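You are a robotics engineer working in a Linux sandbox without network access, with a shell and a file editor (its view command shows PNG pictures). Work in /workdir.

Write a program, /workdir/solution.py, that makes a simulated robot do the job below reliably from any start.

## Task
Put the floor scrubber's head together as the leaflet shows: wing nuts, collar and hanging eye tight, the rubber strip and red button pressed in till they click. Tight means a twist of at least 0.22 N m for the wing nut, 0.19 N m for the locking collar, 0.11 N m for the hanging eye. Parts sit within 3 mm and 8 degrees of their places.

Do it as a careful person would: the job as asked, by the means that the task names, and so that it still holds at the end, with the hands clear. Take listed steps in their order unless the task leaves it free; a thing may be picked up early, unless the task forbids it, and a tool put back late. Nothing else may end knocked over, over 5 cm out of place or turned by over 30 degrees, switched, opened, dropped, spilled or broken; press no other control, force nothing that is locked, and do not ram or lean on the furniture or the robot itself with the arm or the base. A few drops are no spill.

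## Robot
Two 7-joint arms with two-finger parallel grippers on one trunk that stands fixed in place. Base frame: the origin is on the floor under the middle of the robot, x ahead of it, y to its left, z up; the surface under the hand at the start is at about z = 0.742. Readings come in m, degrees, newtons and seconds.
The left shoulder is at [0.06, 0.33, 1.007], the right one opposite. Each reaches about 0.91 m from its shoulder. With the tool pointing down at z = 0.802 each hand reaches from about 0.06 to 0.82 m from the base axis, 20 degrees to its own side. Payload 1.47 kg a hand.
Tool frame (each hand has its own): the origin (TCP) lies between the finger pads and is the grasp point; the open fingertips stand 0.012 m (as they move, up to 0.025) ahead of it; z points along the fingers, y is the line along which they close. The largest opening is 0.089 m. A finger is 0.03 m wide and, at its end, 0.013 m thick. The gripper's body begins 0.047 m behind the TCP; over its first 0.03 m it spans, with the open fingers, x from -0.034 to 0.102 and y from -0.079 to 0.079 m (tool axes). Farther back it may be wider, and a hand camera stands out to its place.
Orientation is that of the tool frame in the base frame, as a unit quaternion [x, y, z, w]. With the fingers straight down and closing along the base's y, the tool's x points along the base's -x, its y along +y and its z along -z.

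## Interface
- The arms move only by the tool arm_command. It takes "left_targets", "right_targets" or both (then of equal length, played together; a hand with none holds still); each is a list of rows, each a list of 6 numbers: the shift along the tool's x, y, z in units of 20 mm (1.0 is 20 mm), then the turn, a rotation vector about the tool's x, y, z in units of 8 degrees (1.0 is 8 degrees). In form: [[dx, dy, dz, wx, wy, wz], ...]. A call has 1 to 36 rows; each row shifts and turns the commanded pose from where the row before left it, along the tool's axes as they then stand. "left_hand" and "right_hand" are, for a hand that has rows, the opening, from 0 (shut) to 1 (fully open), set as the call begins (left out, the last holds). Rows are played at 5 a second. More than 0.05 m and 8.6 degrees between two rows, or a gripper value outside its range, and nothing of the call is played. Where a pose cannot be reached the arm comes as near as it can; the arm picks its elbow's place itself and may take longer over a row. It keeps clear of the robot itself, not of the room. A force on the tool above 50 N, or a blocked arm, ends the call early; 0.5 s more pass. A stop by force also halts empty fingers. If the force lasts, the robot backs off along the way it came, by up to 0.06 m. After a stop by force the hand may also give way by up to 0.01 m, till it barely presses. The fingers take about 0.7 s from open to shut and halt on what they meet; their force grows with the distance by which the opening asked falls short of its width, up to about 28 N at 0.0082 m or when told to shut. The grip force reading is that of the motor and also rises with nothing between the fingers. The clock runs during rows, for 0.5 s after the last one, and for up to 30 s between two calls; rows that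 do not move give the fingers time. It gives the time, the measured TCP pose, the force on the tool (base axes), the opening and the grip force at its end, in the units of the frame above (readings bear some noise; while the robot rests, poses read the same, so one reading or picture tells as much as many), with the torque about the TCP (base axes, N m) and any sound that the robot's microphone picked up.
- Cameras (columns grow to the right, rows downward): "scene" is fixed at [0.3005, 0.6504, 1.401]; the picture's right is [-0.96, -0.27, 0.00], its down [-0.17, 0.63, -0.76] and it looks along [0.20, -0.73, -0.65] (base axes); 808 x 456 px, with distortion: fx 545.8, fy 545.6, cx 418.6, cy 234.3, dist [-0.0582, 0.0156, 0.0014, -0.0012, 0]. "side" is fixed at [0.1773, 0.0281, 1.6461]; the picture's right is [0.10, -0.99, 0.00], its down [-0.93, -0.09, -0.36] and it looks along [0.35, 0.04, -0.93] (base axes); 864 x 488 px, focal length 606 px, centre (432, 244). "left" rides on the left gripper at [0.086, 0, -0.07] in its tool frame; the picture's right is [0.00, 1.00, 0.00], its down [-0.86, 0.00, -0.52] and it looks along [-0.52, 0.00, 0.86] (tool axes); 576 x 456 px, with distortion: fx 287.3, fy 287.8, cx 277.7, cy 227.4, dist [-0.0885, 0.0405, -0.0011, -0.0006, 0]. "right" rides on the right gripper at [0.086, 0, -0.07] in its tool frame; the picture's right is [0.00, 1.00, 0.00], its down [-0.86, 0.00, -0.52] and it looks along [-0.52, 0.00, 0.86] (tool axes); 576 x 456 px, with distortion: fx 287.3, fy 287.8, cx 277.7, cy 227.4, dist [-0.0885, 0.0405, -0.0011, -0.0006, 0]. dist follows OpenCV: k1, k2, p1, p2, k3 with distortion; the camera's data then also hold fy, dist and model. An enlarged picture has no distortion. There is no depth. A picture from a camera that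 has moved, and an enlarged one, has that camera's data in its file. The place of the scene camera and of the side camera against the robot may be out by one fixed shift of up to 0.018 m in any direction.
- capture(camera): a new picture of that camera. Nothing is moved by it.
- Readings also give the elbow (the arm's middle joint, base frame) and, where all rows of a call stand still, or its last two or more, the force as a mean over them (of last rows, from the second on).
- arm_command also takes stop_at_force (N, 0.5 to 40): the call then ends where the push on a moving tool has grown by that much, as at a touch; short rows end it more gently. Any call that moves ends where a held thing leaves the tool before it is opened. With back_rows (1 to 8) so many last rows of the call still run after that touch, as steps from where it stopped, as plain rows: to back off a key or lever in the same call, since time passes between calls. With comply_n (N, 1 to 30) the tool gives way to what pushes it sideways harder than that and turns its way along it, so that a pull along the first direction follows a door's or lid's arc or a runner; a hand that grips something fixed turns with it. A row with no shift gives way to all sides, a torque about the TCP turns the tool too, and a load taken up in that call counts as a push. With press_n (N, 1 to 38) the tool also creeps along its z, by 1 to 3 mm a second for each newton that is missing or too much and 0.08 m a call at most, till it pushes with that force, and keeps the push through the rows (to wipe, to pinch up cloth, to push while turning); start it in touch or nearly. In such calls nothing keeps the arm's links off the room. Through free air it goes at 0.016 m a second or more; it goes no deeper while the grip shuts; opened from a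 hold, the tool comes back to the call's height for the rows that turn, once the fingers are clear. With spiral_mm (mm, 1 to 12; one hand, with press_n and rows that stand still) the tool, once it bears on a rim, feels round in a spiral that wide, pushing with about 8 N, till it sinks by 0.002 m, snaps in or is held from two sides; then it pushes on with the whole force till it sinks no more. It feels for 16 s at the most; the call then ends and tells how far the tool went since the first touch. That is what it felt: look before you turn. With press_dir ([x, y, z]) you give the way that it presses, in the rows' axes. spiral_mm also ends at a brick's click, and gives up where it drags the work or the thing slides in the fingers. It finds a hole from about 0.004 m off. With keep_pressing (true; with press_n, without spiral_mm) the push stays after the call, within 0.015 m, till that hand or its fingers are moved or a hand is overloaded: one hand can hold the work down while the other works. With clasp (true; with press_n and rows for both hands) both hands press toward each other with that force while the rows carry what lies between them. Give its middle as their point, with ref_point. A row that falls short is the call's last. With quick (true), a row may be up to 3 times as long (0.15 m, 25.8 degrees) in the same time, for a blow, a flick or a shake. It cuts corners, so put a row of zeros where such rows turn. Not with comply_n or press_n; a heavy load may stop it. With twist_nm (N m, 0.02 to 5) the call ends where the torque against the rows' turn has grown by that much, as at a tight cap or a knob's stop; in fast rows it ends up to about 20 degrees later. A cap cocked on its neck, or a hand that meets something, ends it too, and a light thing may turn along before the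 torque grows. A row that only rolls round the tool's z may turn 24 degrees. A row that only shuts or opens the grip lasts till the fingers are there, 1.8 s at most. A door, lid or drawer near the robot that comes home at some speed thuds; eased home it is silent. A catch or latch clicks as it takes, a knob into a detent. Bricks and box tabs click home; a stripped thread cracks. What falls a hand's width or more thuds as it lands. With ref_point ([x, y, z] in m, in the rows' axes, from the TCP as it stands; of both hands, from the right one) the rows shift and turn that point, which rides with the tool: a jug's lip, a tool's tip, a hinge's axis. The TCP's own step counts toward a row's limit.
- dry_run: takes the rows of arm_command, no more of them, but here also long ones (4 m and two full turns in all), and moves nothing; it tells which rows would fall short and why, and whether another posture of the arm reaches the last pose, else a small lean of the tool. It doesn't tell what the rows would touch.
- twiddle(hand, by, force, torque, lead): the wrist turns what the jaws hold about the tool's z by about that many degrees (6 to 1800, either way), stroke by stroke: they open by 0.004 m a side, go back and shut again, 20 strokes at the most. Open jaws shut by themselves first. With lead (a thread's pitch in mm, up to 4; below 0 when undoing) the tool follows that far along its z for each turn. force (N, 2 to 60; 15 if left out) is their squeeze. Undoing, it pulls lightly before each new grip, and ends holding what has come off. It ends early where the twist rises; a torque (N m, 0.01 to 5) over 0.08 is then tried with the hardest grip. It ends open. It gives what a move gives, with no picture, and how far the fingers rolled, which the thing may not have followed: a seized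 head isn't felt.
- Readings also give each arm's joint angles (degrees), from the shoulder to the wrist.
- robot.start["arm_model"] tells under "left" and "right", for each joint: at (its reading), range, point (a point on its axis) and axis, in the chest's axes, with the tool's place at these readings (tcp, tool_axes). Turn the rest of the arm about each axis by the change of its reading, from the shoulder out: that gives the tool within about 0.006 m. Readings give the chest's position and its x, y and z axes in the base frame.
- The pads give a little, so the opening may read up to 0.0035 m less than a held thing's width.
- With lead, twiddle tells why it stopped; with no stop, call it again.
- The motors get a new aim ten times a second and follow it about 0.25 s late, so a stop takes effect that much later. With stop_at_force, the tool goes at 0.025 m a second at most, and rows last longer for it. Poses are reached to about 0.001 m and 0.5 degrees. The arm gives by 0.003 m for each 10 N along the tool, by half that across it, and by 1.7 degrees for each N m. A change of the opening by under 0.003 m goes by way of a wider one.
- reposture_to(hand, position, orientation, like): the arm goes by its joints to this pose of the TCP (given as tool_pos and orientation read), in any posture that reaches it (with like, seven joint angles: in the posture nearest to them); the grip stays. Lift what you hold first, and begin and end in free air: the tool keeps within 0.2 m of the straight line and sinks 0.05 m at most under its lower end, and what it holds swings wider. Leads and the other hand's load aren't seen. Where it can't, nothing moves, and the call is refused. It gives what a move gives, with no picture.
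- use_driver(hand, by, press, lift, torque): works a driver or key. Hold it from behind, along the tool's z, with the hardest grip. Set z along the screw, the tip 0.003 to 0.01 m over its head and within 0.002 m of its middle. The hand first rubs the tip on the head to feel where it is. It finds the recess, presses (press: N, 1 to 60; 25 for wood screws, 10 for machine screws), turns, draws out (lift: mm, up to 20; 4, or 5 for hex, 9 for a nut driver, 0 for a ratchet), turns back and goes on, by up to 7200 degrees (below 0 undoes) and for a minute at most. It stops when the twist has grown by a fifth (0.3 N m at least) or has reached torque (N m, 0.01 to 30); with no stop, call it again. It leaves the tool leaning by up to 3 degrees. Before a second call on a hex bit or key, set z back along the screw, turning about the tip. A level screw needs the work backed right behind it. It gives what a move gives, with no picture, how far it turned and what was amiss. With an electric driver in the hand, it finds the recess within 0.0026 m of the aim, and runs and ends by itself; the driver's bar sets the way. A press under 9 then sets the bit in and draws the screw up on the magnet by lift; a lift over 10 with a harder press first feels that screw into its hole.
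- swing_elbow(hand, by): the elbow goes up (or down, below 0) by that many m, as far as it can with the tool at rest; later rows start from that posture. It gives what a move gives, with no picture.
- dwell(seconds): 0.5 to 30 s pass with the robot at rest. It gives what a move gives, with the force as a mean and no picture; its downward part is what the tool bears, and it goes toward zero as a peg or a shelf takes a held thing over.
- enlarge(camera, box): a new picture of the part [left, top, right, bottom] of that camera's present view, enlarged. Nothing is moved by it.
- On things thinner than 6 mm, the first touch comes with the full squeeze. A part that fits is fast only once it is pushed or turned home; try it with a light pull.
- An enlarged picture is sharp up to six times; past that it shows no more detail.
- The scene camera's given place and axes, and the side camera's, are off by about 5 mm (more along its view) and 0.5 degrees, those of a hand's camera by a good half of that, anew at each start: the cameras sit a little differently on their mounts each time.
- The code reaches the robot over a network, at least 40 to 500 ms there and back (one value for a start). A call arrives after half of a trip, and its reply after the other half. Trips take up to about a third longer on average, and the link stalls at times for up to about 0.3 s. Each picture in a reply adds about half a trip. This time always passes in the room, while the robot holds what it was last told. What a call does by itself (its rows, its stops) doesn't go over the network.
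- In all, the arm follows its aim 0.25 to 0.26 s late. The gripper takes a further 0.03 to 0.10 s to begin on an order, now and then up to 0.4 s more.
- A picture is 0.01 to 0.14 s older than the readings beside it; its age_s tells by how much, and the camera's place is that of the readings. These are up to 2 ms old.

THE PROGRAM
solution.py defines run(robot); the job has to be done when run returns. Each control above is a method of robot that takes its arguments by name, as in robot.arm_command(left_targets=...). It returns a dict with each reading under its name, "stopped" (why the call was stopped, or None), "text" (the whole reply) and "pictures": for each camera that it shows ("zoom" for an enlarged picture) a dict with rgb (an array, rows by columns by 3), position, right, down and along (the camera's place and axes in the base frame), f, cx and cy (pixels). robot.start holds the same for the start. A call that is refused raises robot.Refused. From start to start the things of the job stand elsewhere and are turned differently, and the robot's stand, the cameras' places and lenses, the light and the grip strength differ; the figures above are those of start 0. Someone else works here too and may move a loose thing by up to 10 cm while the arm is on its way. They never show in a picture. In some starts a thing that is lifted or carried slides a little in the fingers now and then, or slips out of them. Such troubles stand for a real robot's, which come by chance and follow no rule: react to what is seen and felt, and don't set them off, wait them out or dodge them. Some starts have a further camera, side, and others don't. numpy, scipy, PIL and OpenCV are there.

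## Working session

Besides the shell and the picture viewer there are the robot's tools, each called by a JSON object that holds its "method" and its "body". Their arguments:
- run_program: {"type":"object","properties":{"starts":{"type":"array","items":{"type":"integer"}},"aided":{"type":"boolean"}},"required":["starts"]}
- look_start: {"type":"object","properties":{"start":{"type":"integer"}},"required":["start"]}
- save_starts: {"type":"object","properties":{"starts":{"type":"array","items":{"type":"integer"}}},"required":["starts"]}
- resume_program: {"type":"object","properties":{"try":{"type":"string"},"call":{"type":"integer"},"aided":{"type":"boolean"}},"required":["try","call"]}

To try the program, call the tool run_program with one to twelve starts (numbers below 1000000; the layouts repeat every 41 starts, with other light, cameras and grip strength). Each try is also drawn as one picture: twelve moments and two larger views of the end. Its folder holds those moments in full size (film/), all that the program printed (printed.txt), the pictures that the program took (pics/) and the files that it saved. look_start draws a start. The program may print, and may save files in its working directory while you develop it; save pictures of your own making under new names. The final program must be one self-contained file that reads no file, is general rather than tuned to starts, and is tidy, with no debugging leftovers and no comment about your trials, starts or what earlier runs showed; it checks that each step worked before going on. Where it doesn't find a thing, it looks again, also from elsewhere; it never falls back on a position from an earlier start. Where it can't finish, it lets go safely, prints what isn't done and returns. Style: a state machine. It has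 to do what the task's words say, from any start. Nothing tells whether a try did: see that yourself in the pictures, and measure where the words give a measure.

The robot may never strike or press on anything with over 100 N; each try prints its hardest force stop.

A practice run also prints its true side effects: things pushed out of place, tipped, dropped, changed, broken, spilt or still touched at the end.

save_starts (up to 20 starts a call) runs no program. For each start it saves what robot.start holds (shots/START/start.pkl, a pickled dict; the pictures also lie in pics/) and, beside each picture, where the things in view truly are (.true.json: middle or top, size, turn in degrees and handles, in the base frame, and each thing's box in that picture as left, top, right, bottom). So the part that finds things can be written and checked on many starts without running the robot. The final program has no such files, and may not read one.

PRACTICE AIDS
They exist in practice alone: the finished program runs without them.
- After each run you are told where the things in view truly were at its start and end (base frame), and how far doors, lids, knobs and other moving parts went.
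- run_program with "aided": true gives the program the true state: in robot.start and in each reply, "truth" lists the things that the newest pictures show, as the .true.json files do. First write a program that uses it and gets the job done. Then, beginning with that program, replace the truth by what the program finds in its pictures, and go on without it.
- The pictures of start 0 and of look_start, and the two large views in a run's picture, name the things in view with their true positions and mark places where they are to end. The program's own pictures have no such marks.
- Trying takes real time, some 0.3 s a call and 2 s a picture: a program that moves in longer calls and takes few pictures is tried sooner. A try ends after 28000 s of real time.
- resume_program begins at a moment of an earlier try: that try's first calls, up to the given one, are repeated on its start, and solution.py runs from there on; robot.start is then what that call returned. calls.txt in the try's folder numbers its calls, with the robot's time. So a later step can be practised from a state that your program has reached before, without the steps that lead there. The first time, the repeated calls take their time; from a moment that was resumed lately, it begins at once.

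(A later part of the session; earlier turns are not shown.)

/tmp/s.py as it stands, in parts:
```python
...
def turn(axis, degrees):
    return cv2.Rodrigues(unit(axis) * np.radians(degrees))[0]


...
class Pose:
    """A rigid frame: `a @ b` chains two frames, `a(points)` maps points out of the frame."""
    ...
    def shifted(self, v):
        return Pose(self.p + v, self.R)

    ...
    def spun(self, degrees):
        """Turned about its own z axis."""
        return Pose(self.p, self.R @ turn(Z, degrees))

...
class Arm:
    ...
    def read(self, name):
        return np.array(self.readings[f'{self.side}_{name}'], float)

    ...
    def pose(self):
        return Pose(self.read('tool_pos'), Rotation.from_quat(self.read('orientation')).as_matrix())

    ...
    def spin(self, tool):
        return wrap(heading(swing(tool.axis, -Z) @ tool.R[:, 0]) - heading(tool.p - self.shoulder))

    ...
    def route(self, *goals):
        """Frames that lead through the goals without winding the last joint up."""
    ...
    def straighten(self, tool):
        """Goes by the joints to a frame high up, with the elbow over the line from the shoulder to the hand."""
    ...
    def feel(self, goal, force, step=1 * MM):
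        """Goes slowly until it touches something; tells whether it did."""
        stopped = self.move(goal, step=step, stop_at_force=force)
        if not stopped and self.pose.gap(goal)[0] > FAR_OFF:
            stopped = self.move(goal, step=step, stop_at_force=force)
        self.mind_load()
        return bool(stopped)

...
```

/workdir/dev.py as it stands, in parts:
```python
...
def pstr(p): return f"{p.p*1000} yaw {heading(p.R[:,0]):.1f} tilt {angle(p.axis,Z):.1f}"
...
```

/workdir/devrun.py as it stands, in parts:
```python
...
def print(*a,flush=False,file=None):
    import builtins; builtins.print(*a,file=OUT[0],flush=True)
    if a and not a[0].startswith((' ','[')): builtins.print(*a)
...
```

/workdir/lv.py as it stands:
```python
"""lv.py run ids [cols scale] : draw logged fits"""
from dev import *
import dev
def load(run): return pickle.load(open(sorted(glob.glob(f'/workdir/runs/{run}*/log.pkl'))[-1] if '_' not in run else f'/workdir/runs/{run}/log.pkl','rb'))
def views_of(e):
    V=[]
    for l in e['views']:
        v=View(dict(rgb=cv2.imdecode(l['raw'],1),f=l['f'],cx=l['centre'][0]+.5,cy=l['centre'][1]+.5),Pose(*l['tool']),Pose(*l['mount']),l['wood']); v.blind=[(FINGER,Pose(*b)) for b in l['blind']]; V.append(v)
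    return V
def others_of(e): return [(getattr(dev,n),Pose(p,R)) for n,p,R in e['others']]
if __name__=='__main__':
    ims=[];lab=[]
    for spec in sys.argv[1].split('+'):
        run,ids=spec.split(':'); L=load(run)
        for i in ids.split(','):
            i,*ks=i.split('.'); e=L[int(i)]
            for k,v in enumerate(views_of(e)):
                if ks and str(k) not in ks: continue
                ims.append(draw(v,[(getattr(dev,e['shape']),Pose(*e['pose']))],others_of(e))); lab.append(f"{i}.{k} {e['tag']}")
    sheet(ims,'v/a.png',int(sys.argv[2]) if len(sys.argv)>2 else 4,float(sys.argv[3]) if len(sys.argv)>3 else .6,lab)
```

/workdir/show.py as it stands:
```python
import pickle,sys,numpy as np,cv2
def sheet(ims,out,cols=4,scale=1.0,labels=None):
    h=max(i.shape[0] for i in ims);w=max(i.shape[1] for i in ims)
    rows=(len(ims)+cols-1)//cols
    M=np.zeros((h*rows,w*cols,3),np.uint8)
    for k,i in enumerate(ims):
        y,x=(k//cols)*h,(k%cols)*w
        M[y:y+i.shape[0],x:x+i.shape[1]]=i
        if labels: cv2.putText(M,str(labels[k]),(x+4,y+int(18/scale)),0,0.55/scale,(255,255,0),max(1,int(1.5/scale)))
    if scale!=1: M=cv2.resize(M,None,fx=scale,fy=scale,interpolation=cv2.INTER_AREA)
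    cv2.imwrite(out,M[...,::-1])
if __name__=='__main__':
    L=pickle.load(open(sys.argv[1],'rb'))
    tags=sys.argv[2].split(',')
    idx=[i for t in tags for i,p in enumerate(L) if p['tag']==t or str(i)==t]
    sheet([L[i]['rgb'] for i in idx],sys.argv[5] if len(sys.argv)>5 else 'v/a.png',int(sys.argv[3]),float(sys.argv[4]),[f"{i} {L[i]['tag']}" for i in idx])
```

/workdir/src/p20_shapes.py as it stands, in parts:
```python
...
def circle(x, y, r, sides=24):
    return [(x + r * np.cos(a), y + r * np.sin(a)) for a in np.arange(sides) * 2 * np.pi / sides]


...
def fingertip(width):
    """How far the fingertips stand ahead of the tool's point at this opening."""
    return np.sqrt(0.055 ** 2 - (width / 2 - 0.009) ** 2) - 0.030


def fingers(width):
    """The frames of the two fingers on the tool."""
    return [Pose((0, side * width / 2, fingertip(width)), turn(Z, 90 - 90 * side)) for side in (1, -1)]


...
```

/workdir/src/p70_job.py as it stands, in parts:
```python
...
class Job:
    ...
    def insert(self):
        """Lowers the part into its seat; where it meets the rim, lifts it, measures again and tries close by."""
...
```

{"method": "resume_program", "body": {"try": "037_start46", "call": 579, "aided": true}}

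```text
start 46: the program ran to its end; ended at 1183 s after 11 calls; force stops 0; side effects: plate drainer leaflet was pushed out of place; scrub block is still touched; picture: runs/038_start46/film.png
truly, at the start (base frame, m): scrubber block middle [0.583, 0.0, 0.78], turned -88.0 degrees; socket plate middle [0.512, 0.13, 0.766], turned -90.0 degrees; collet middle [0.47, -0.163, 0.755], turned -72.0 degrees; wing nut middle [0.636, 0.317, 0.754], turned -128.0 degrees; wing nut middle [0.497, -0.234, 0.75], turned 87.0 degrees; locking collar middle [0.617, 0.182, 0.755], turned 98.0 degrees; rubber strip middle [0.66, 0.09, 0.76], turned -90.0 degrees; colour button middle [0.544, -0.185, 0.753], turned -90.0 degrees; hanging eye middle [0.61, -0.161, 0.763], turned 170.0 degrees; rail post middle [0.415, -0.288, 0.827], turned -90.0 degrees; rail post middle [0.415, -0.348, 0.827], turned -90.0 degrees; short peg middle [0.325, -0.288, 0.782], turned -90.0 degrees; short peg middle [0.325, -0.345, 0.782], turned -90.0 degrees; plate drainer leaflet middle [0.689, -0.55, 0.873], turned -90.0 degrees; cloth rail middle [0.48, -0.55, 0.759], turned -90.0 degrees; short peg middle [0.26, -0.288, 0.782], turned -90.0 degrees
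truly, at the end (base frame, m): scrubber block middle [0.61, -0.013, 0.78], turned -98.0 degrees; socket plate middle [0.602, -0.013, 0.818], turned -98.0 degrees; collet middle [0.47, -0.163, 0.755], turned -72.0 degrees; wing nut middle [0.611, 0.047, 0.811], turned 134.0 degrees; wing nut middle [0.594, -0.071, 0.811], turned 162.0 degrees; locking collar middle [0.617, 0.182, 0.755], turned 98.0 degrees; rubber strip middle [0.66, 0.091, 0.76], turned -90.0 degrees; colour button middle [0.544, -0.185, 0.753], turned -90.0 degrees; hanging eye middle [0.61, -0.185, 0.749], turned 151.0 degrees; rail post middle [0.415, -0.288, 0.827], turned -90.0 degrees; cross handle middle [0.562, 0.465, 0.888], turned -90.0 degrees; rail post middle [0.422, -0.343, 0.827], turned -87.0 degrees; chrome shroud middle [0.562, 0.465, 0.855], turned -90.0 degrees; short peg middle [0.325, -0.288, 0.782], turned -90.0 degrees; short peg middle [0.325, -0.345, 0.782], turned -90.0 degrees; spare tap leaflet middle [0.786, 0.465, 0.873], turned -90.0 degrees
t: 1173.7
left_tool_pos: [0.6351, 0.3452, 1.0436]
left_orientation: [1.0, 0.026, -0.002, 0.012]
left_ft_force: [0.1, 0.2, -0.4]
left_moment: [0.0, 0.01, -0.01]
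left_gripper_width: 0.05
left_finger_force: 0.1
left_joint angles: [-50.9, 44.5, 81.0, 75.7, -42.6, 93.7, 25.8]
left_elbow: [0.2319, 0.4603, 1.2076]
right_tool_pos: [0.5595, -0.1854, 0.7806]
right_orientation: [0.99, -0.004, -0.139, -0.001]
right_ft_force: [-0.1, 0.3, 0.2]
right_moment: [0.04, -0.03, 0.02]
right_gripper_width: 0.0245
right_finger_force: 0.2
right_joint angles: [2.3, 35.7, 14.4, 98.7, -4.5, 62.1, 18.3]
right_elbow: [0.273, -0.308, 1.2118]
right joints allow a turn about the tool's z of: [190.0, -220.0]
chest position: [-0.0002, -0.0001, 1.0072]
chest axes: [[1.0, 0.0, 0.0], [0.0, 1.0, 0.0], [0.0, 0.0, 1.0]]
stops so far: 1
stopped in row 9 (right hand): the force on the tool changed by as much as was asked; the commanded pose now lies on the row's line, as far along as the tool got
[0.5597, -0.1853, 0.7804] [-1.2, -0.1, 3.0] [0.12, -0.02, 0.02] 0.0245 None
[0.5598, -0.1853, 0.7802] [-1.1, -0.7, 4.4] [0.23, -0.05, 0.09] 0.0245 None
[0.5597, -0.1855, 0.7801] [-3.6, -0.8, 6.7] [0.34, -0.11, 0.08] 0.0245 None
[0.5599, -0.1855, 0.7799] [-5.1, -2.3, 9.4] [0.48, -0.11, 0.22] 0.0245 None
```

```bash
cd /workdir && export OMP_NUM_THREADS=1 OPENBLAS_NUM_THREADS=1; ls runs/038_start46/pics | tail -14; cat > /tmp/t40.py <<'E'
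import sys; sys.path.insert(0,'/workdir')
from lv import *
L=load('037_start46')
for i,e in enumerate(L):
    if e['shape']=='BUTTON' and e['others']: print(i,e['tag'],pstr(Pose(*e['pose'])),'| block',pstr(Pose(*e['others'][0][1:])), [np.round(v['tool'][0]*1000,1) for v in e['views']][:1] if e['tag']=='hand' else '')
e=L[90]; print(Pose(*e['views'][0]['tool']).R)
E
python /tmp/t40.py
```

```text
626_right.json
626_right.png
627_scene.json
627_scene.png
628_side.json
628_side.png
633_right.json
633_right.png
634_scene.json
634_scene.png
635_side.json
635_side.png
75 part [ 535.28 -184.94  752.79] yaw 89.3 tilt 90.0 | block [583.19  -0.72 796.  ] yaw -88.8 tilt 0.0 
77 part [ 535.33 -185.18  752.73] yaw 90.1 tilt 90.0 | block [583.11  -0.87 796.  ] yaw -89.0 tilt 0.0 
79 part [ 535.2  -185.16  752.85] yaw 89.9 tilt 90.0 | block [583.4   -0.98 796.  ] yaw -89.1 tilt 0.0 
81 part [ 535.19 -184.93  752.83] yaw 89.4 tilt 90.0 | block [582.96  -1.29 796.  ] yaw -89.0 tilt 0.0 
83 part [ 535.16 -185.    752.49] yaw 89.3 tilt 90.0 | block [582.99  -1.22 796.  ] yaw -88.9 tilt 0.0 
85 part [ 535.36 -185.19  752.76] yaw 89.3 tilt 90.0 | block [582.93  -0.75 796.  ] yaw -89.0 tilt 0.0 
87 part [ 535.4  -184.98  752.84] yaw 89.3 tilt 90.0 | block [583.3   -1.21 796.  ] yaw -88.7 tilt 0.0 
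89 part [ 535.19 -185.08  752.77] yaw 90.0 tilt 90.0 | block [583.19  -1.   796.  ] yaw -88.8 tilt 0.0 
90 hand [ 536.05 -183.11  788.82] yaw 89.7 tilt 87.7 | block [583.19  -1.   796.  ] yaw -88.8 tilt 0.0 [array([ 556.6, -183.3,  813.2])]
91 part [502.62 -52.04 753.2 ] yaw -39.9 tilt 90.0 | block [583.19  -1.   796.  ] yaw -88.8 tilt 0.0 
92 hand [502.24 -51.14 788.03] yaw -142.0 tilt 89.5 | block [583.19  -1.   796.  ] yaw -88.8 tilt 0.0 [array([485.5, -70.7, 807.4])]
93 part [508.77   4.42 747.65] yaw -91.6 tilt 63.4 | block [583.19  -1.   796.  ] yaw -88.8 tilt 0.0 
94 hand [507.28   4.49 783.3 ] yaw 177.8 tilt 58.9 | block [583.19  -1.   796.  ] yaw -88.8 tilt 0.0 [array([481. ,   5.2, 804.4])]
96 hand [ 580.38 -117.96  812.87] yaw 91.2 tilt 1.8 | block [583.04  -0.22 796.  ] yaw -89.0 tilt 0.0 [array([ 580.9, -122.1,  846.3])]
98 hand [ 576.79 -119.18  800.97] yaw 90.7 tilt 2.1 | block [583.2   -0.46 796.  ] yaw -89.1 tilt 0.0 [array([ 578.3, -124. ,  834.4])]
99 hand [ 578.51 -117.66  801.31] yaw 90.7 tilt 0.3 | block [583.2   -0.46 796.  ] yaw -89.1 tilt 0.0 [array([ 578.9, -123.1,  834.7])]
102 seated [ 578.01 -117.99  787.96] yaw 90.9 tilt 0.5 | block [583.08   0.34 796.  ] yaw -89.1 tilt 0.0 
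105 seated [ 578.25 -117.44  788.54] yaw 91.0 tilt 1.0 | block [583.29   0.33 796.  ] yaw -89.0 tilt 0.0 
[[ 0.96  0.    0.28]
 [ 0.   -1.    0.  ]
 [ 0.28  0.   -0.96]]
```

```bash
cd /workdir && export OMP_NUM_THREADS=1 OPENBLAS_NUM_THREADS=1; cat > /tmp/t41.py <<'E'
import sys,json; sys.path.insert(0,'/workdir')
from dev import *
tool=Pose([0.5595,-0.1854,0.7806],Rotation.from_quat([0.99,-0.004,-0.139,-0.001]).as_matrix())
ims=[]
for n in('626_right','627_scene','628_side'):
    im=cv2.imread(f'/workdir/runs/038_start46/pics/{n}.png'); J=json.load(open(f'/workdir/runs/038_start46/pics/{n}.json'))
    k=2 if 'right' in n else 6
    big=cv2.resize(im,None,fx=k,fy=k,interpolation=cv2.INTER_CUBIC)
    R=np.array([J['right'],J['down'],J['along']]); 
    def pr(P):
        q=(P-J['position'])@R.T; uv=q[:,:2]/q[:,2:]; r2=(uv**2).sum(1,keepdims=True); d=J.get('dist',[0,0]) or [0,0]
        return (uv*(1+d[0]*r2+d[1]*r2**2)*J['f']+[J['cx'],J['cy']])*k
    P=tool(np.concatenate([f(FINGER_DOTS) for f in fingers(0.0245)]))
    for a in pr(P): cv2.circle(big,tuple(int(x) for x in a),1,(0,255,255),-1)
    if k==6:
        c=pr(tool.p[None])[0].astype(int); big=big[max(c[1]-450,0):c[1]+250,c[0]-350:c[0]+350]
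    cv2.imwrite(f'/workdir/v/{n}.png',big)
a=cv2.imread('/workdir/v/627_scene.png');b=cv2.imread('/workdir/v/628_side.png')
h=min(len(a),len(b)); cv2.imwrite('/workdir/v/b.png',np.hstack([a[:h],b[:h]]))
E
python /tmp/t41.py
```

```text
(no output)
```

View /workdir/v/626_right.png

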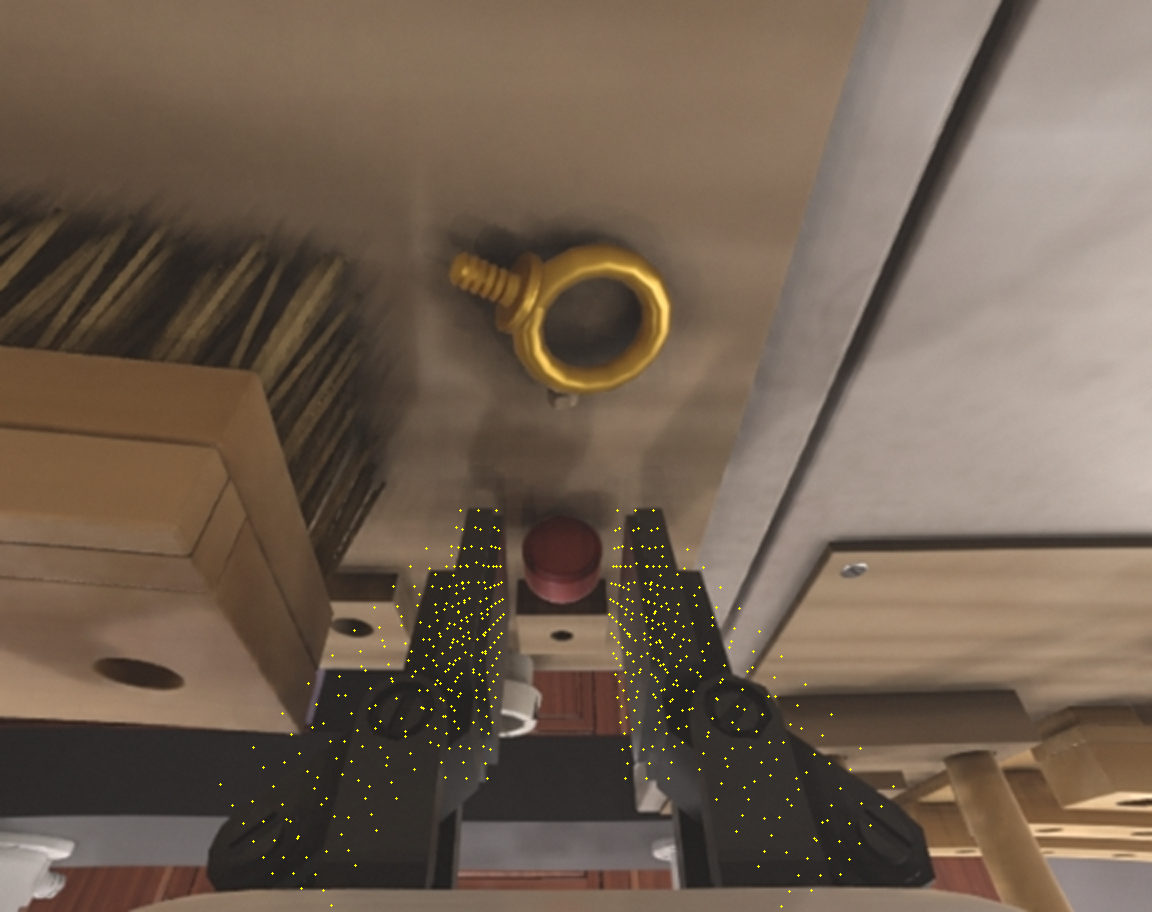

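```bash
cd /workdir && cat > solution.py <<'E'
import sys; sys.path.insert(0,'/workdir')
from dev import *
def run(robot):
    rd=dict(robot.start); arm=Arm(robot,'right',rd); left=Arm(robot,'left',rd)
    left.straighten(left.parking); arm.straighten(arm.parking)
    T=[t for t in robot.start['truth'] if 'block' in t['name']][0]; print(T)
    def blk():
        T=[t for t in robot.capture(camera='scene')['truth'] if 'block' in t['name']][0]
        return Pose([*T['centre'][:2],0.796],turn(Z,T['turn'] if 'turn' in T else T['yaw']))
    B=blk()
    if B.R[1,0]>0: B=B.spun(180)
    side=-np.sign(B.R[0,1])
    for w in (0.0245,0.004,0.05):
        for d in (6,10,14,18,22,26,30,33,36,39,43):
            if w!=0.0245 and d not in(14,22,30,36,39): continue
            tool=B@Pose((0.02,side*(0.0289+w/2+d*MM),fingertip(w)+0.006),DOWNWARD)
            if abs(arm.spin(tool))>120: tool=tool.spun(180)
            arm.go(*arm.route(tool.shifted(0.04*Z),tool),opening=w,rest=3)
            hit=arm.feel(tool.shifted(-0.052*Z),2,2*MM)
            q=B.inv(arm.pose.p); wd=arm.width
            print('w %.1f'%(wd*1000),'from pad face %.1f'%((abs(q[1])-0.0289-wd/2)*1000),'behind tip %.1f'%((fingertip(wd)-q[2])*1000),hit,arm.read('ft_force'),arm.read('moment'))
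            arm.go(tool.shifted(0.01*Z))
        print(pstr(blk()))
E
python - <<'E'
import json,glob
f=sorted(glob.glob('/workdir/shots/*/pics/*scene.true.json'))[0]; print(f); print(json.load(open(f))[0] if isinstance(json.load(open(f)),list) else json.load(open(f)))
E
```

```text
/workdir/shots/0/pics/000_scene.true.json
{'time_s': 0.0, 'things': [{'name': 'scrubber block', 'centre': [0.593, 0.029, 0.78], 'size': [0.27, 0.058, 0.072], 'yaw': -88.0, 'tilt': 0, 'foot_top_z': [0.744, 0.816], 'box': [307, 192, 393, 322]}, {'name': 'socket plate', 'centre': [0.504, 0.17, 0.766], 'size': [0.148, 0.034, 0.044], 'yaw': -87.0, 'tilt': 0, 'foot_top_z': [0.744, 0.788], 'box': [352, 296, 401, 377]}, {'name': 'collet', 'centre': [0.526, 0.054, 0.755], 'size': [0.03, 0.03, 0.021], 'yaw': -95.0, 'tilt': 0, 'foot_top_z': [0.744, 0.765], 'box': [378, 265, 397, 285]}, {'name': 'wing nut', 'centre': [0.519, 0.286, 0.752], 'size': [0.034, 0.014, 0.02], 'yaw': 131.0, 'tilt': 22, 'foot_top_z': [0.737, 0.767], 'box': [334, 381, 346, 402]}, {'name': 'wing nut', 'centre': [0.463, -0.052, 0.754], 'size': [0.034, 0.014, 0.02], 'yaw': -107.0, 'tilt': 0, 'foot_top_z': [0.744, 0.764], 'box': [434, 233, 444, 249]}, {'name': 'locking collar', 'centre': [0.522, -0.036, 0.755], 'size': [0.04, 0.04, 0.022], 'yaw': -93.0, 'tilt': 0, 'foot_top_z': [0.744, 0.766], 'box': [394, 230, 417, 253]}, {'name': 'rubber strip', 'centre': [0.66, 0.14, 0.76], 'size': [0.2, 0.006, 0.032], 'yaw': -90.0, 'tilt': 0, 'foot_top_z': [0.744, 0.776], 'box': [260, 246, 319, 348]}, {'name': 'colour button', 'centre': [0.655, -0.084, 0.753], 'size': [0.018, 0.018, 0.018], 'yaw': 175.0, 'tilt': 0, 'foot_top_z': [0.744, 0.762], 'box': [340, 208, 351, 219]}, {'name': 'hanging eye', 'centre': [0.612, -0.16, 0.763], 'size': [0.027,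 0.012, 0.037], 'yaw': -98.0, 'tilt': 0, 'foot_top_z': [0.744, 0.781], 'box': [376, 182, 383, 195]}, {'name': 'rail post', 'centre': [0.415, -0.238, 0.827], 'size': [0.018, 0.018, 0.166], 'yaw': -90.0, 'tilt': 0, 'foot_top_z': [0.744, 0.91], 'box': [480, 131, 494, 187]}, {'name': 'rail post', 'centre': [0.415, -0.298, 0.827], 'size': [0.018, 0.018, 0.166], 'yaw': -90.0, 'tilt': 0, 'foot_top_z': [0.744, 0.91], 'box': [490, 104, 500, 171]}, {'name': 'short peg', 'centre': [0.325, -0.238, 0.782], 'size': [0.012, 0.012, 0.076], 'yaw': -90.0, 'tilt': 0, 'foot_top_z': [0.744, 0.82], 'box': [526, 167, 536, 195]}, {'name': 'short peg', 'centre': [0.325, -0.295, 0.782], 'size': [0.012, 0.012, 0.076], 'yaw': -90.0, 'tilt': 0, 'foot_top_z': [0.744, 0.82]}, {'name': 'short peg', 'centre': [0.26, -0.238, 0.782], 'size': [0.012, 0.012, 0.076], 'yaw': -90.0, 'tilt': 0, 'foot_top_z': [0.744, 0.82], 'box': [559, 172, 571, 201]}, {'name': 'new washer', 'centre': [0.525, 0.38, 0.757], 'size': [0.017, 0.017, 0.027], 'yaw': -90.0, 'tilt': 0, 'foot_top_z': [0.744, 0.771], 'box': [302, 445, 315, 464]}, {'name': 'short peg', 'centre': [0.26, -0.295, 0.782], 'size': [0.012, 0.012, 0.076], 'yaw': -90.0, 'tilt': 0, 'foot_top_z': [0.744, 0.82], 'box': [561, 157, 573, 184]}]}
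```

{"method": "run_program", "body": {"starts": [0], "aided": true}}

```text
start 0: the program ran to its end; ended at 184 s after 74 calls; force stops 0; side effects: none; picture: runs/039_start0/film.png
truly, at the start (base frame, m): scrubber block middle [0.593, 0.029, 0.78], turned -88.0 degrees; socket plate middle [0.504, 0.17, 0.766], turned -87.0 degrees; collet middle [0.526, 0.054, 0.755], turned -95.0 degrees; wing nut middle [0.519, 0.286, 0.752], turned 131.0 degrees; wing nut middle [0.463, -0.052, 0.754], turned -107.0 degrees; locking collar middle [0.522, -0.036, 0.755], turned -93.0 degrees; rubber strip middle [0.66, 0.14, 0.76], turned -90.0 degrees; colour button middle [0.655, -0.084, 0.753], turned 175.0 degrees; hanging eye middle [0.612, -0.16, 0.763], turned -98.0 degrees; rail post middle [0.415, -0.238, 0.827], turned -90.0 degrees; rail post middle [0.415, -0.298, 0.827], turned -90.0 degrees; short peg middle [0.325, -0.238, 0.782], turned -90.0 degrees; short peg middle [0.325, -0.295, 0.782], turned -90.0 degrees; short peg middle [0.26, -0.238, 0.782], turned -90.0 degrees; new washer middle [0.525, 0.38, 0.757], turned -90.0 degrees; short peg middle [0.26, -0.295, 0.782], turned -90.0 degrees
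truly, at the end (base frame, m): scrubber block middle [0.593, 0.029, 0.78], turned -88.0 degrees; socket plate middle [0.504, 0.17, 0.766], turned -87.0 degrees; collet middle [0.526, 0.054, 0.755], turned -95.0 degrees; wing nut middle [0.519, 0.286, 0.752], turned 131.0 degrees; wing nut middle [0.463, -0.052, 0.754], turned -107.0 degrees; locking collar middle [0.522, -0.036, 0.755], turned -93.0 degrees; rubber strip middle [0.66, 0.14, 0.76], turned -90.0 degrees; colour button middle [0.655, -0.084, 0.753], turned 175.0 degrees; hanging eye middle [0.612, -0.16, 0.763], turned -98.0 degrees; cross handle middle [0.562, 0.515, 0.888], turned -90.0 degrees; chrome shroud middle [0.562, 0.515, 0.855], turned -90.0 degrees; brass headgear middle [0.562, 0.515, 0.863], turned -90.0 degrees; rail post middle [0.415, -0.238, 0.827], turned -90.0 degrees; tap stand middle [0.56, 0.515, 0.793], turned -90.0 degrees; floor scrubber leaflet middle [0.786, 0.055, 0.873], turned -90.0 degrees; short peg middle [0.325, -0.238, 0.782], turned -90.0 degrees
{'name': 'scrubber block', 'centre': [0.593, 0.029, 0.78], 'size': [0.27, 0.058, 0.072], 'yaw': -88.0, 'tilt': 0, 'foot_top_z': [0.744, 0.816]}
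w 24.7 from pad face 6.7 behind tip -0.0 True [ 0.7 -0.6  0.2] [-0.03  0.    0.03]
w 24.7 from pad face 10.6 behind tip 1.0 True [-1.3 -0.3  0.5] [ 0.02 -0.03  0.  ]
w 24.7 from pad face 12.9 behind tip 15.7 True [0.1 0.4 0.8] [ 0.   -0.03  0.02]
w 24.7 from pad face 16.4 behind tip 38.3 True [ 0.2  0.1 -0.3] [0.03 0.   0.  ]
w 24.7 from pad face 22.1 behind tip 41.0 True [0.2 0.8 0.9] [0.   0.02 0.  ]
w 24.7 from pad face 23.5 behind tip 41.0 True [ 0.1 -0.1  0.4] [ 0.    0.   -0.02]
w 24.7 from pad face 30.9 behind tip 41.1 True [-1.   0.1  0.4] [ 0.   -0.02 -0.03]
w 24.7 from pad face 34.4 behind tip 41.3 True [-0.4 -0.6  0.8] [-0.02 -0.02  0.  ]
w 24.7 from pad face 38.1 behind tip 42.4 True [-0.9 -0.7  0. ] [ 0.03 -0.02  0.02]
w 24.7 from pad face 38.5 behind tip 43.0 True [ 0.1 -0.3  0. ] [ 0.03 -0.04  0.02]
w 24.7 from pad face 42.9 behind tip 45.5 False [-0.3  0.5 -0.3] [0.   0.   0.02]
[593.  29. 796.] yaw -88.0 tilt 0.0
w 3.5 from pad face 12.2 behind tip 3.3 True [-0.3  0.1 -0.1] [0.04 0.01 0.01]
w 3.5 from pad face 22.6 behind tip 36.9 True [0.2 0.1 0.7] [-0.01 -0.02  0.01]
w 3.5 from pad face 30.4 behind tip 36.7 True [-0.6  0.   0.5] [-0.01 -0.01  0.  ]
w 3.5 from pad face 37.1 behind tip 37.3 True [ 0.1 -0.5  0.5] [-0.03 -0.02 -0.02]
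w 3.5 from pad face 40.5 behind tip 44.9 True [-0.1  0.1  0. ] [-0.03  0.01  0.  ]
[593.  29. 796.] yaw -88.0 tilt 0.0
w 49.5 from pad face 15.4 behind tip 25.3 True [-0.5 -0.6  0.1] [-0.02 -0.02  0.  ]
w 49.5 from pad face 21.8 behind tip 46.2 False [ 0.6  0.5 -0.5] [ 0.01 -0.01  0.04]
w 49.5 from pad face 29.9 behind tip 46.2 True [ 0.1 -0.5  0.1] [0.03 0.02 0.  ]
w 49.5 from pad face 36.5 behind tip 46.0 False [-0.6 -0.9 -0.7] [ 0.   -0.01  0.  ]
w 49.5 from pad face 39.7 behind tip 46.1 False [ 0.5 -0.6  0.4] [ 0.02 -0.01  0.01]
[593.  29. 796.] yaw -88.0 tilt 0.0
```

```bash
cd /workdir && cat > solution.py <<'E'
import sys; sys.path.insert(0,'/workdir')
from dev import *
def run(robot):
    rd=dict(robot.start); right=Arm(robot,'right',rd); left=Arm(robot,'left',rd)
    left.straighten(left.parking); right.straighten(right.parking)
    def blk():
        T=[t for t in robot.capture(camera='scene')['truth'] if 'block' in t['name']][0]
        return Pose([*T['centre'][:2],0.796],turn(Z,T['yaw']))
    B=blk()
    if B.R[1,0]>0: B=B.spun(180)
    side=-np.sign(B.R[0,1])
    def probe(arm,x,w,d,flip=False,depth=0.055):
        tool=B@Pose((x,side*(0.0289+w/2+d*MM),fingertip(w)+0.006),DOWNWARD)
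        if (abs(arm.spin(tool))>90)!=flip: tool=tool.spun(180)
        arm.go(*arm.route(tool.shifted(0.04*Z),tool),opening=w,rest=3)
        hit=arm.feel(tool.shifted(-depth*Z),2,2*MM)
        q=B.inv(arm.pose.p); wd=arm.width
        print('w %.1f'%(wd*1000),'beyond end %.1f'%((abs(q[0])-0.135)*1000),'block on tool x side',np.sign(arm.pose.inv(B.p)[0]),'from pad face %.1f'%((abs(q[1])-0.0289-wd/2)*1000),'behind tip %.1f'%((fingertip(wd)-q[2])*1000),hit)
        arm.go(tool.shifted(0.01*Z))
    for flip in (False,True):
        for e in (4,7,10,13,16,19,23):
            probe(right,0.135+e*MM,0.0245,28,flip,0.053 if e>19 else 0.0495)
        print(pstr(blk()))
    for w in (0.0,0.012,0.034,0.04,0.046,0.05):
        for d in (17,25,35,41):
            probe(right,0.02,w,d)
    print(pstr(blk()))
E
```

```text
(no output)
```

{"method": "run_program", "body": {"starts": [0], "aided": true}}

```text
start 0: the program ran to its end; ended at 362 s after 126 calls; force stops 0; side effects: none; picture: runs/040_start0/film.png
truly, at the start (base frame, m): scrubber block middle [0.593, 0.029, 0.78], turned -88.0 degrees; socket plate middle [0.504, 0.17, 0.766], turned -87.0 degrees; collet middle [0.526, 0.054, 0.755], turned -95.0 degrees; wing nut middle [0.519, 0.286, 0.752], turned 131.0 degrees; wing nut middle [0.463, -0.052, 0.754], turned -107.0 degrees; locking collar middle [0.522, -0.036, 0.755], turned -93.0 degrees; rubber strip middle [0.66, 0.14, 0.76], turned -90.0 degrees; colour button middle [0.655, -0.084, 0.753], turned 175.0 degrees; hanging eye middle [0.612, -0.16, 0.763], turned -98.0 degrees; rail post middle [0.415, -0.238, 0.827], turned -90.0 degrees; rail post middle [0.415, -0.298, 0.827], turned -90.0 degrees; short peg middle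 [0.325, -0.238, 0.782], turned -90.0 degrees; short peg middle [0.325, -0.295, 0.782], turned -90.0 degrees; short peg middle [0.26, -0.238, 0.782], turned -90.0 degrees; new washer middle [0.525, 0.38, 0.757], turned -90.0 degrees; short peg middle [0.26, -0.295, 0.782], turned -90.0 degrees
truly, at the end (base frame, m): scrubber block middle [0.594, 0.029, 0.78], turned -88.0 degrees; socket plate middle [0.504, 0.17, 0.766], turned -87.0 degrees; collet middle [0.526, 0.054, 0.755], turned -95.0 degrees; wing nut middle [0.519, 0.286, 0.752], turned 131.0 degrees; wing nut middle [0.463, -0.052, 0.754], turned -107.0 degrees; locking collar middle [0.522, -0.036, 0.755], turned -93.0 degrees; rubber strip middle [0.66, 0.14, 0.76], turned -90.0 degrees; colour button middle [0.655, -0.084, 0.753], turned 175.0 degrees; hanging eye middle [0.612, -0.16, 0.763], turned -98.0 degrees; cross handle middle [0.562, 0.515, 0.888], turned -90.0 degrees; chrome shroud middle [0.562, 0.515, 0.855], turned -90.0 degrees; brass headgear middle [0.562, 0.515, 0.863], turned -90.0 degrees; rail post middle [0.415, -0.238, 0.827], turned -90.0 degrees; tap stand middle [0.56, 0.515, 0.793], turned -90.0 degrees; floor scrubber leaflet middle [0.786, 0.055, 0.873], turned -90.0 degrees; short peg middle [0.325, -0.238, 0.782], turned -90.0 degrees
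 24.7 beyond end 16.9 block on tool x side -1.0 from pad face 28.0 behind tip 40.7 True
w 24.7 beyond end 15.9 block on tool x side -1.0 from pad face 28.3 behind tip 40.9 True
w 24.7 beyond end 23.1 block on tool x side -1.0 from pad face 28.4 behind tip 40.9 True
[593.  29. 796.] yaw -88.0 tilt 0.0
w 0.0 beyond end -117.3 block on tool x side 1.0 from pad face 15.2 behind tip 35.2 True
w 0.0 beyond end -117.7 block on tool x side 1.0 from pad face 26.6 behind tip 35.7 True
w 0.0 beyond end -115.9 block on tool x side 1.0 from pad face 33.9 behind tip 35.9 True
w 0.0 beyond end -115.2 block on tool x side 1.0 from pad face 41.3 behind tip 48.3 False
w 12.0 beyond end -115.7 block on tool x side 1.0 from pad face 15.4 behind tip 30.3 True
w 12.0 beyond end -115.2 block on tool x side 1.0 from pad face 25.8 behind tip 38.3 True
w 12.0 beyond end -113.0 block on tool x side 1.0 from pad face 36.5 behind tip 39.4 True
w 12.0 beyond end -115.5 block on tool x side 1.0 from pad face 40.7 behind tip 48.6 False
w 34.3 beyond end -116.0 block on tool x side 1.0 from pad face 16.3 behind tip 43.3 True
w 34.3 beyond end -112.0 block on tool x side 1.0 from pad face 25.0 behind tip 43.2 True
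w 34.3 beyond end -115.7 block on tool x side 1.0 from pad face 33.0 behind tip 43.0 True
w 34.3 beyond end -114.4 block on tool x side 1.0 from pad face 40.3 behind tip 49.4 False
w 40.0 beyond end -115.8 block on tool x side 1.0 from pad face 17.6 behind tip 44.5 True
w 40.0 beyond end -114.2 block on tool x side 1.0 from pad face 25.9 behind tip 44.6 True
w 40.0 beyond end -115.3 block on tool x side 1.0 from pad face 35.2 behind tip 44.5 True
w 40.0 beyond end -114.7 block on tool x side 1.0 from pad face 41.8 behind tip 49.2 False
w 46.1 beyond end -115.4 block on tool x side 1.0 from pad face 17.6 behind tip 44.7 True
w 46.1 beyond end -117.5 block on tool x side 1.0 from pad face 25.9 behind tip 45.1 True
w 46.1 beyond end -115.5 block on tool x side 1.0 from pad face 34.6 behind tip 45.9 True
w 46.1 beyond end -116.1 block on tool x side 1.0 from pad face 41.2 behind tip 48.0 False
w 49.9 beyond end -114.1 block on tool x side 1.0 from pad face 18.1 behind tip 45.1 True
w 49.9 beyond end -114.9 block on tool x side 1.0 from pad face 23.4 behind tip 46.5 True
w 49.9 beyond end -114.8 block on tool x side 1.0 from pad face 34.6 behind tip 46.6 True
w 49.9 beyond end -113.8 block on tool x side 1.0 from pad face 41.7 behind tip 47.6 False
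[594.  29. 796.] yaw -88.0 tilt 0.0
```

```bash
cd /workdir && head -18 runs/040_start0/printed.txt
```

```text
w 24.7 beyond end 3.2 block on tool x side 1.0 from pad face 29.1 behind tip 40.9 True
w 24.7 beyond end 6.7 block on tool x side 1.0 from pad face 25.3 behind tip 40.9 True
w 24.7 beyond end 10.0 block on tool x side 1.0 from pad face 25.9 behind tip 41.0 True
w 24.7 beyond end 13.4 block on tool x side 1.0 from pad face 26.3 behind tip 40.8 True
w 24.7 beyond end 15.9 block on tool x side 1.0 from pad face 28.7 behind tip 40.7 True
w 24.7 beyond end 18.9 block on tool x side 1.0 from pad face 26.4 behind tip 40.8 True
w 24.7 beyond end 23.0 block on tool x side 1.0 from pad face 27.5 behind tip 40.7 True
[593.  29. 796.] yaw -88.0 tilt 0.0
w 24.7 beyond end 3.9 block on tool x side -1.0 from pad face 29.0 behind tip 40.9 True
w 24.7 beyond end 7.8 block on tool x side -1.0 from pad face 28.0 behind tip 40.8 True
w 24.7 beyond end 9.6 block on tool x side -1.0 from pad face 27.4 behind tip 40.8 True
w 24.7 beyond end 10.4 block on tool x side -1.0 from pad face 29.0 behind tip 40.9 True
w 24.7 beyond end 16.9 block on tool x side -1.0 from pad face 28.0 behind tip 40.7 True
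w 24.7 beyond end 15.9 block on tool x side -1.0 from pad face 28.3 behind tip 40.9 True
w 24.7 beyond end 23.1 block on tool x side -1.0 from pad face 28.4 behind tip 40.9 True
[593.  29. 796.] yaw -88.0 tilt 0.0
w 0.0 beyond end -117.3 block on tool x side 1.0 from pad face 15.2 behind tip 35.2 True
w 0.0 beyond end -117.7 block on tool x side 1.0 from pad face 26.6 behind tip 35.7 True
```

```bash
cd /workdir && python - <<'E'
s=open('solution.py').read()
a=s.index("    for flip in"); s=s[:a]+'''    for flip in (False,True):
        for e in (3,6,9,12,15,18,22):
            probe(right,0.135+e*MM,0.0,28,flip,0.045)
        print(pstr(blk()))
    for d in (36,37,38,39,40,41): probe(right,0.02,0.0,d)
    for d in (36,37,38,39,40,41): probe(right,0.02,0.018,d)
'''
open('solution.py','w').write(s)
E
```

```text
(no output)
```

{"method": "run_program", "body": {"starts": [0], "aided": true}}

```text
start 0: the program ran to its end; ended at 258 s after 96 calls; force stops 0; side effects: none; picture: runs/041_start0/film.png
truly, at the start (base frame, m): scrubber block middle [0.593, 0.029, 0.78], turned -88.0 degrees; socket plate middle [0.504, 0.17, 0.766], turned -87.0 degrees; collet middle [0.526, 0.054, 0.755], turned -95.0 degrees; wing nut middle [0.519, 0.286, 0.752], turned 131.0 degrees; wing nut middle [0.463, -0.052, 0.754], turned -107.0 degrees; locking collar middle [0.522, -0.036, 0.755], turned -93.0 degrees; rubber strip middle [0.66, 0.14, 0.76], turned -90.0 degrees; colour button middle [0.655, -0.084, 0.753], turned 175.0 degrees; hanging eye middle [0.612, -0.16, 0.763], turned -98.0 degrees; rail post middle [0.415, -0.238, 0.827], turned -90.0 degrees; rail post middle [0.415, -0.298, 0.827], turned -90.0 degrees; short peg middle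 [0.325, -0.238, 0.782], turned -90.0 degrees; short peg middle [0.325, -0.295, 0.782], turned -90.0 degrees; short peg middle [0.26, -0.238, 0.782], turned -90.0 degrees; new washer middle [0.525, 0.38, 0.757], turned -90.0 degrees; short peg middle [0.26, -0.295, 0.782], turned -90.0 degrees
truly, at the end (base frame, m): scrubber block middle [0.595, 0.029, 0.78], turned -88.0 degrees; socket plate middle [0.504, 0.17, 0.766], turned -87.0 degrees; collet middle [0.526, 0.054, 0.755], turned -95.0 degrees; wing nut middle [0.519, 0.286, 0.752], turned 131.0 degrees; wing nut middle [0.463, -0.052, 0.754], turned -107.0 degrees; locking collar middle [0.522, -0.036, 0.755], turned -93.0 degrees; rubber strip middle [0.66, 0.14, 0.76], turned -90.0 degrees; colour button middle [0.655, -0.084, 0.753], turned 175.0 degrees; hanging eye middle [0.612, -0.16, 0.763], turned -98.0 degrees; cross handle middle [0.562, 0.515, 0.888], turned -90.0 degrees; chrome shroud middle [0.562, 0.515, 0.855], turned -90.0 degrees; brass headgear middle [0.562, 0.515, 0.863], turned -90.0 degrees; rail post middle [0.415, -0.238, 0.827], turned -90.0 degrees; tap stand middle [0.56, 0.515, 0.793], turned -90.0 degrees; floor scrubber leaflet middle [0.786, 0.055, 0.873], turned -90.0 degrees; spare tap leaflet middle [0.786, 0.515, 0.873], turned -90.0 degrees
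w 0.1 beyond end 2.8 block on tool x side 1.0 from pad face 26.0 behind tip 36.3 True
w 0.1 beyond end 5.2 block on tool x side 1.0 from pad face 25.9 behind tip 39.1 True
w 0.1 beyond end 9.4 block on tool x side 1.0 from pad face 27.4 behind tip 38.9 False
w 0.1 beyond end 11.5 block on tool x side 1.0 from pad face 27.0 behind tip 38.9 False
w 0.1 beyond end 14.8 block on tool x side 1.0 from pad face 27.8 behind tip 38.6 False
w 0.1 beyond end 18.6 block on tool x side 1.0 from pad face 28.2 behind tip 40.0 False
w 0.1 beyond end 21.3 block on tool x side 1.0 from pad face 27.7 behind tip 38.9 False
[593.  29. 796.] yaw -88.0 tilt 0.0
w 0.1 beyond end 3.8 block on tool x side -1.0 from pad face 27.6 behind tip 36.7 True
w 0.1 beyond end 4.2 block on tool x side -1.0 from pad face 28.4 behind tip 37.6 True
w 0.1 beyond end 9.4 block on tool x side -1.0 from pad face 27.8 behind tip 40.0 False
w 0.1 beyond end 12.5 block on tool x side -1.0 from pad face 27.8 behind tip 38.7 False
w 0.1 beyond end 13.8 block on tool x side -1.0 from pad face 27.8 behind tip 38.2 False
w 0.1 beyond end 17.2 block on tool x side -1.0 from pad face 26.9 behind tip 40.1 False
w 0.1 beyond end 22.5 block on tool x side -1.0 from pad face 27.3 behind tip 38.0 False
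[593.  29. 796.] yaw -88.0 tilt 0.0
w 0.1 beyond end -115.4 block on tool x side 1.0 from pad face 35.7 behind tip 36.1 True
w 0.1 beyond end -114.6 block on tool x side 1.0 from pad face 35.5 behind tip 36.1 True
w 0.1 beyond end -113.9 block on tool x side 1.0 from pad face 37.2 behind tip 37.4 True
w 0.1 beyond end -114.7 block on tool x side 1.0 from pad face 40.4 behind tip 48.9 False
w 0.1 beyond end -114.6 block on tool x side 1.0 from pad face 38.7 behind tip 40.5 True
w 0.1 beyond end -115.7 block on tool x side 1.0 from pad face 41.0 behind tip 49.2 False
w 18.1 beyond end -112.2 block on tool x side 1.0 from pad face 36.3 behind tip 39.8 True
w 18.1 beyond end -114.6 block on tool x side 1.0 from pad face 34.6 behind tip 39.9 True
w 18.1 beyond end -114.6 block on tool x side 1.0 from pad face 39.4 behind tip 48.3 True
w 17.4 beyond end -114.9 block on tool x side 1.0 from pad face 38.9 behind tip 49.9 False
w 18.0 beyond end -114.9 block on tool x side 1.0 from pad face 41.0 behind tip 49.7 False
w 18.0 beyond end -115.7 block on tool x side 1.0 from pad face 41.6 behind tip 49.5 False
```

```bash
cd /workdir && cat runs/041_start0/printed.txt
```

```text
w 0.1 beyond end 2.8 block on tool x side 1.0 from pad face 26.0 behind tip 36.3 True
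w 0.1 beyond end 5.2 block on tool x side 1.0 from pad face 25.9 behind tip 39.1 True
w 0.1 beyond end 9.4 block on tool x side 1.0 from pad face 27.4 behind tip 38.9 False
w 0.1 beyond end 11.5 block on tool x side 1.0 from pad face 27.0 behind tip 38.9 False
w 0.1 beyond end 14.8 block on tool x side 1.0 from pad face 27.8 behind tip 38.6 False
w 0.1 beyond end 18.6 block on tool x side 1.0 from pad face 28.2 behind tip 40.0 False
w 0.1 beyond end 21.3 block on tool x side 1.0 from pad face 27.7 behind tip 38.9 False
[593.  29. 796.] yaw -88.0 tilt 0.0
w 0.1 beyond end 3.8 block on tool x side -1.0 from pad face 27.6 behind tip 36.7 True
w 0.1 beyond end 4.2 block on tool x side -1.0 from pad face 28.4 behind tip 37.6 True
w 0.1 beyond end 9.4 block on tool x side -1.0 from pad face 27.8 behind tip 40.0 False
w 0.1 beyond end 12.5 block on tool x side -1.0 from pad face 27.8 behind tip 38.7 False
w 0.1 beyond end 13.8 block on tool x side -1.0 from pad face 27.8 behind tip 38.2 False
w 0.1 beyond end 17.2 block on tool x side -1.0 from pad face 26.9 behind tip 40.1 False
w 0.1 beyond end 22.5 block on tool x side -1.0 from pad face 27.3 behind tip 38.0 False
[593.  29. 796.] yaw -88.0 tilt 0.0
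w 0.1 beyond end -115.4 block on tool x side 1.0 from pad face 35.7 behind tip 36.1 True
w 0.1 beyond end -114.6 block on tool x side 1.0 from pad face 35.5 behind tip 36.1 True
w 0.1 beyond end -113.9 block on tool x side 1.0 from pad face 37.2 behind tip 37.4 True
w 0.1 beyond end -114.7 block on tool x side 1.0 from pad face 40.4 behind tip 48.9 False
w 0.1 beyond end -114.6 block on tool x side 1.0 from pad face 38.7 behind tip 40.5 True
w 0.1 beyond end -115.7 block on tool x side 1.0 from pad face 41.0 behind tip 49.2 False
w 18.1 beyond end -112.2 block on tool x side 1.0 from pad face 36.3 behind tip 39.8 True
w 18.1 beyond end -114.6 block on tool x side 1.0 from pad face 34.6 behind tip 39.9 True
w 18.1 beyond end -114.6 block on tool x side 1.0 from pad face 39.4 behind tip 48.3 True
w 17.4 beyond end -114.9 block on tool x side 1.0 from pad face 38.9 behind tip 49.9 False
w 18.0 beyond end -114.9 block on tool x side 1.0 from pad face 41.0 behind tip 49.7 False
w 18.0 beyond end -115.7 block on tool x side 1.0 from pad face 41.6 behind tip 49.5 False
```

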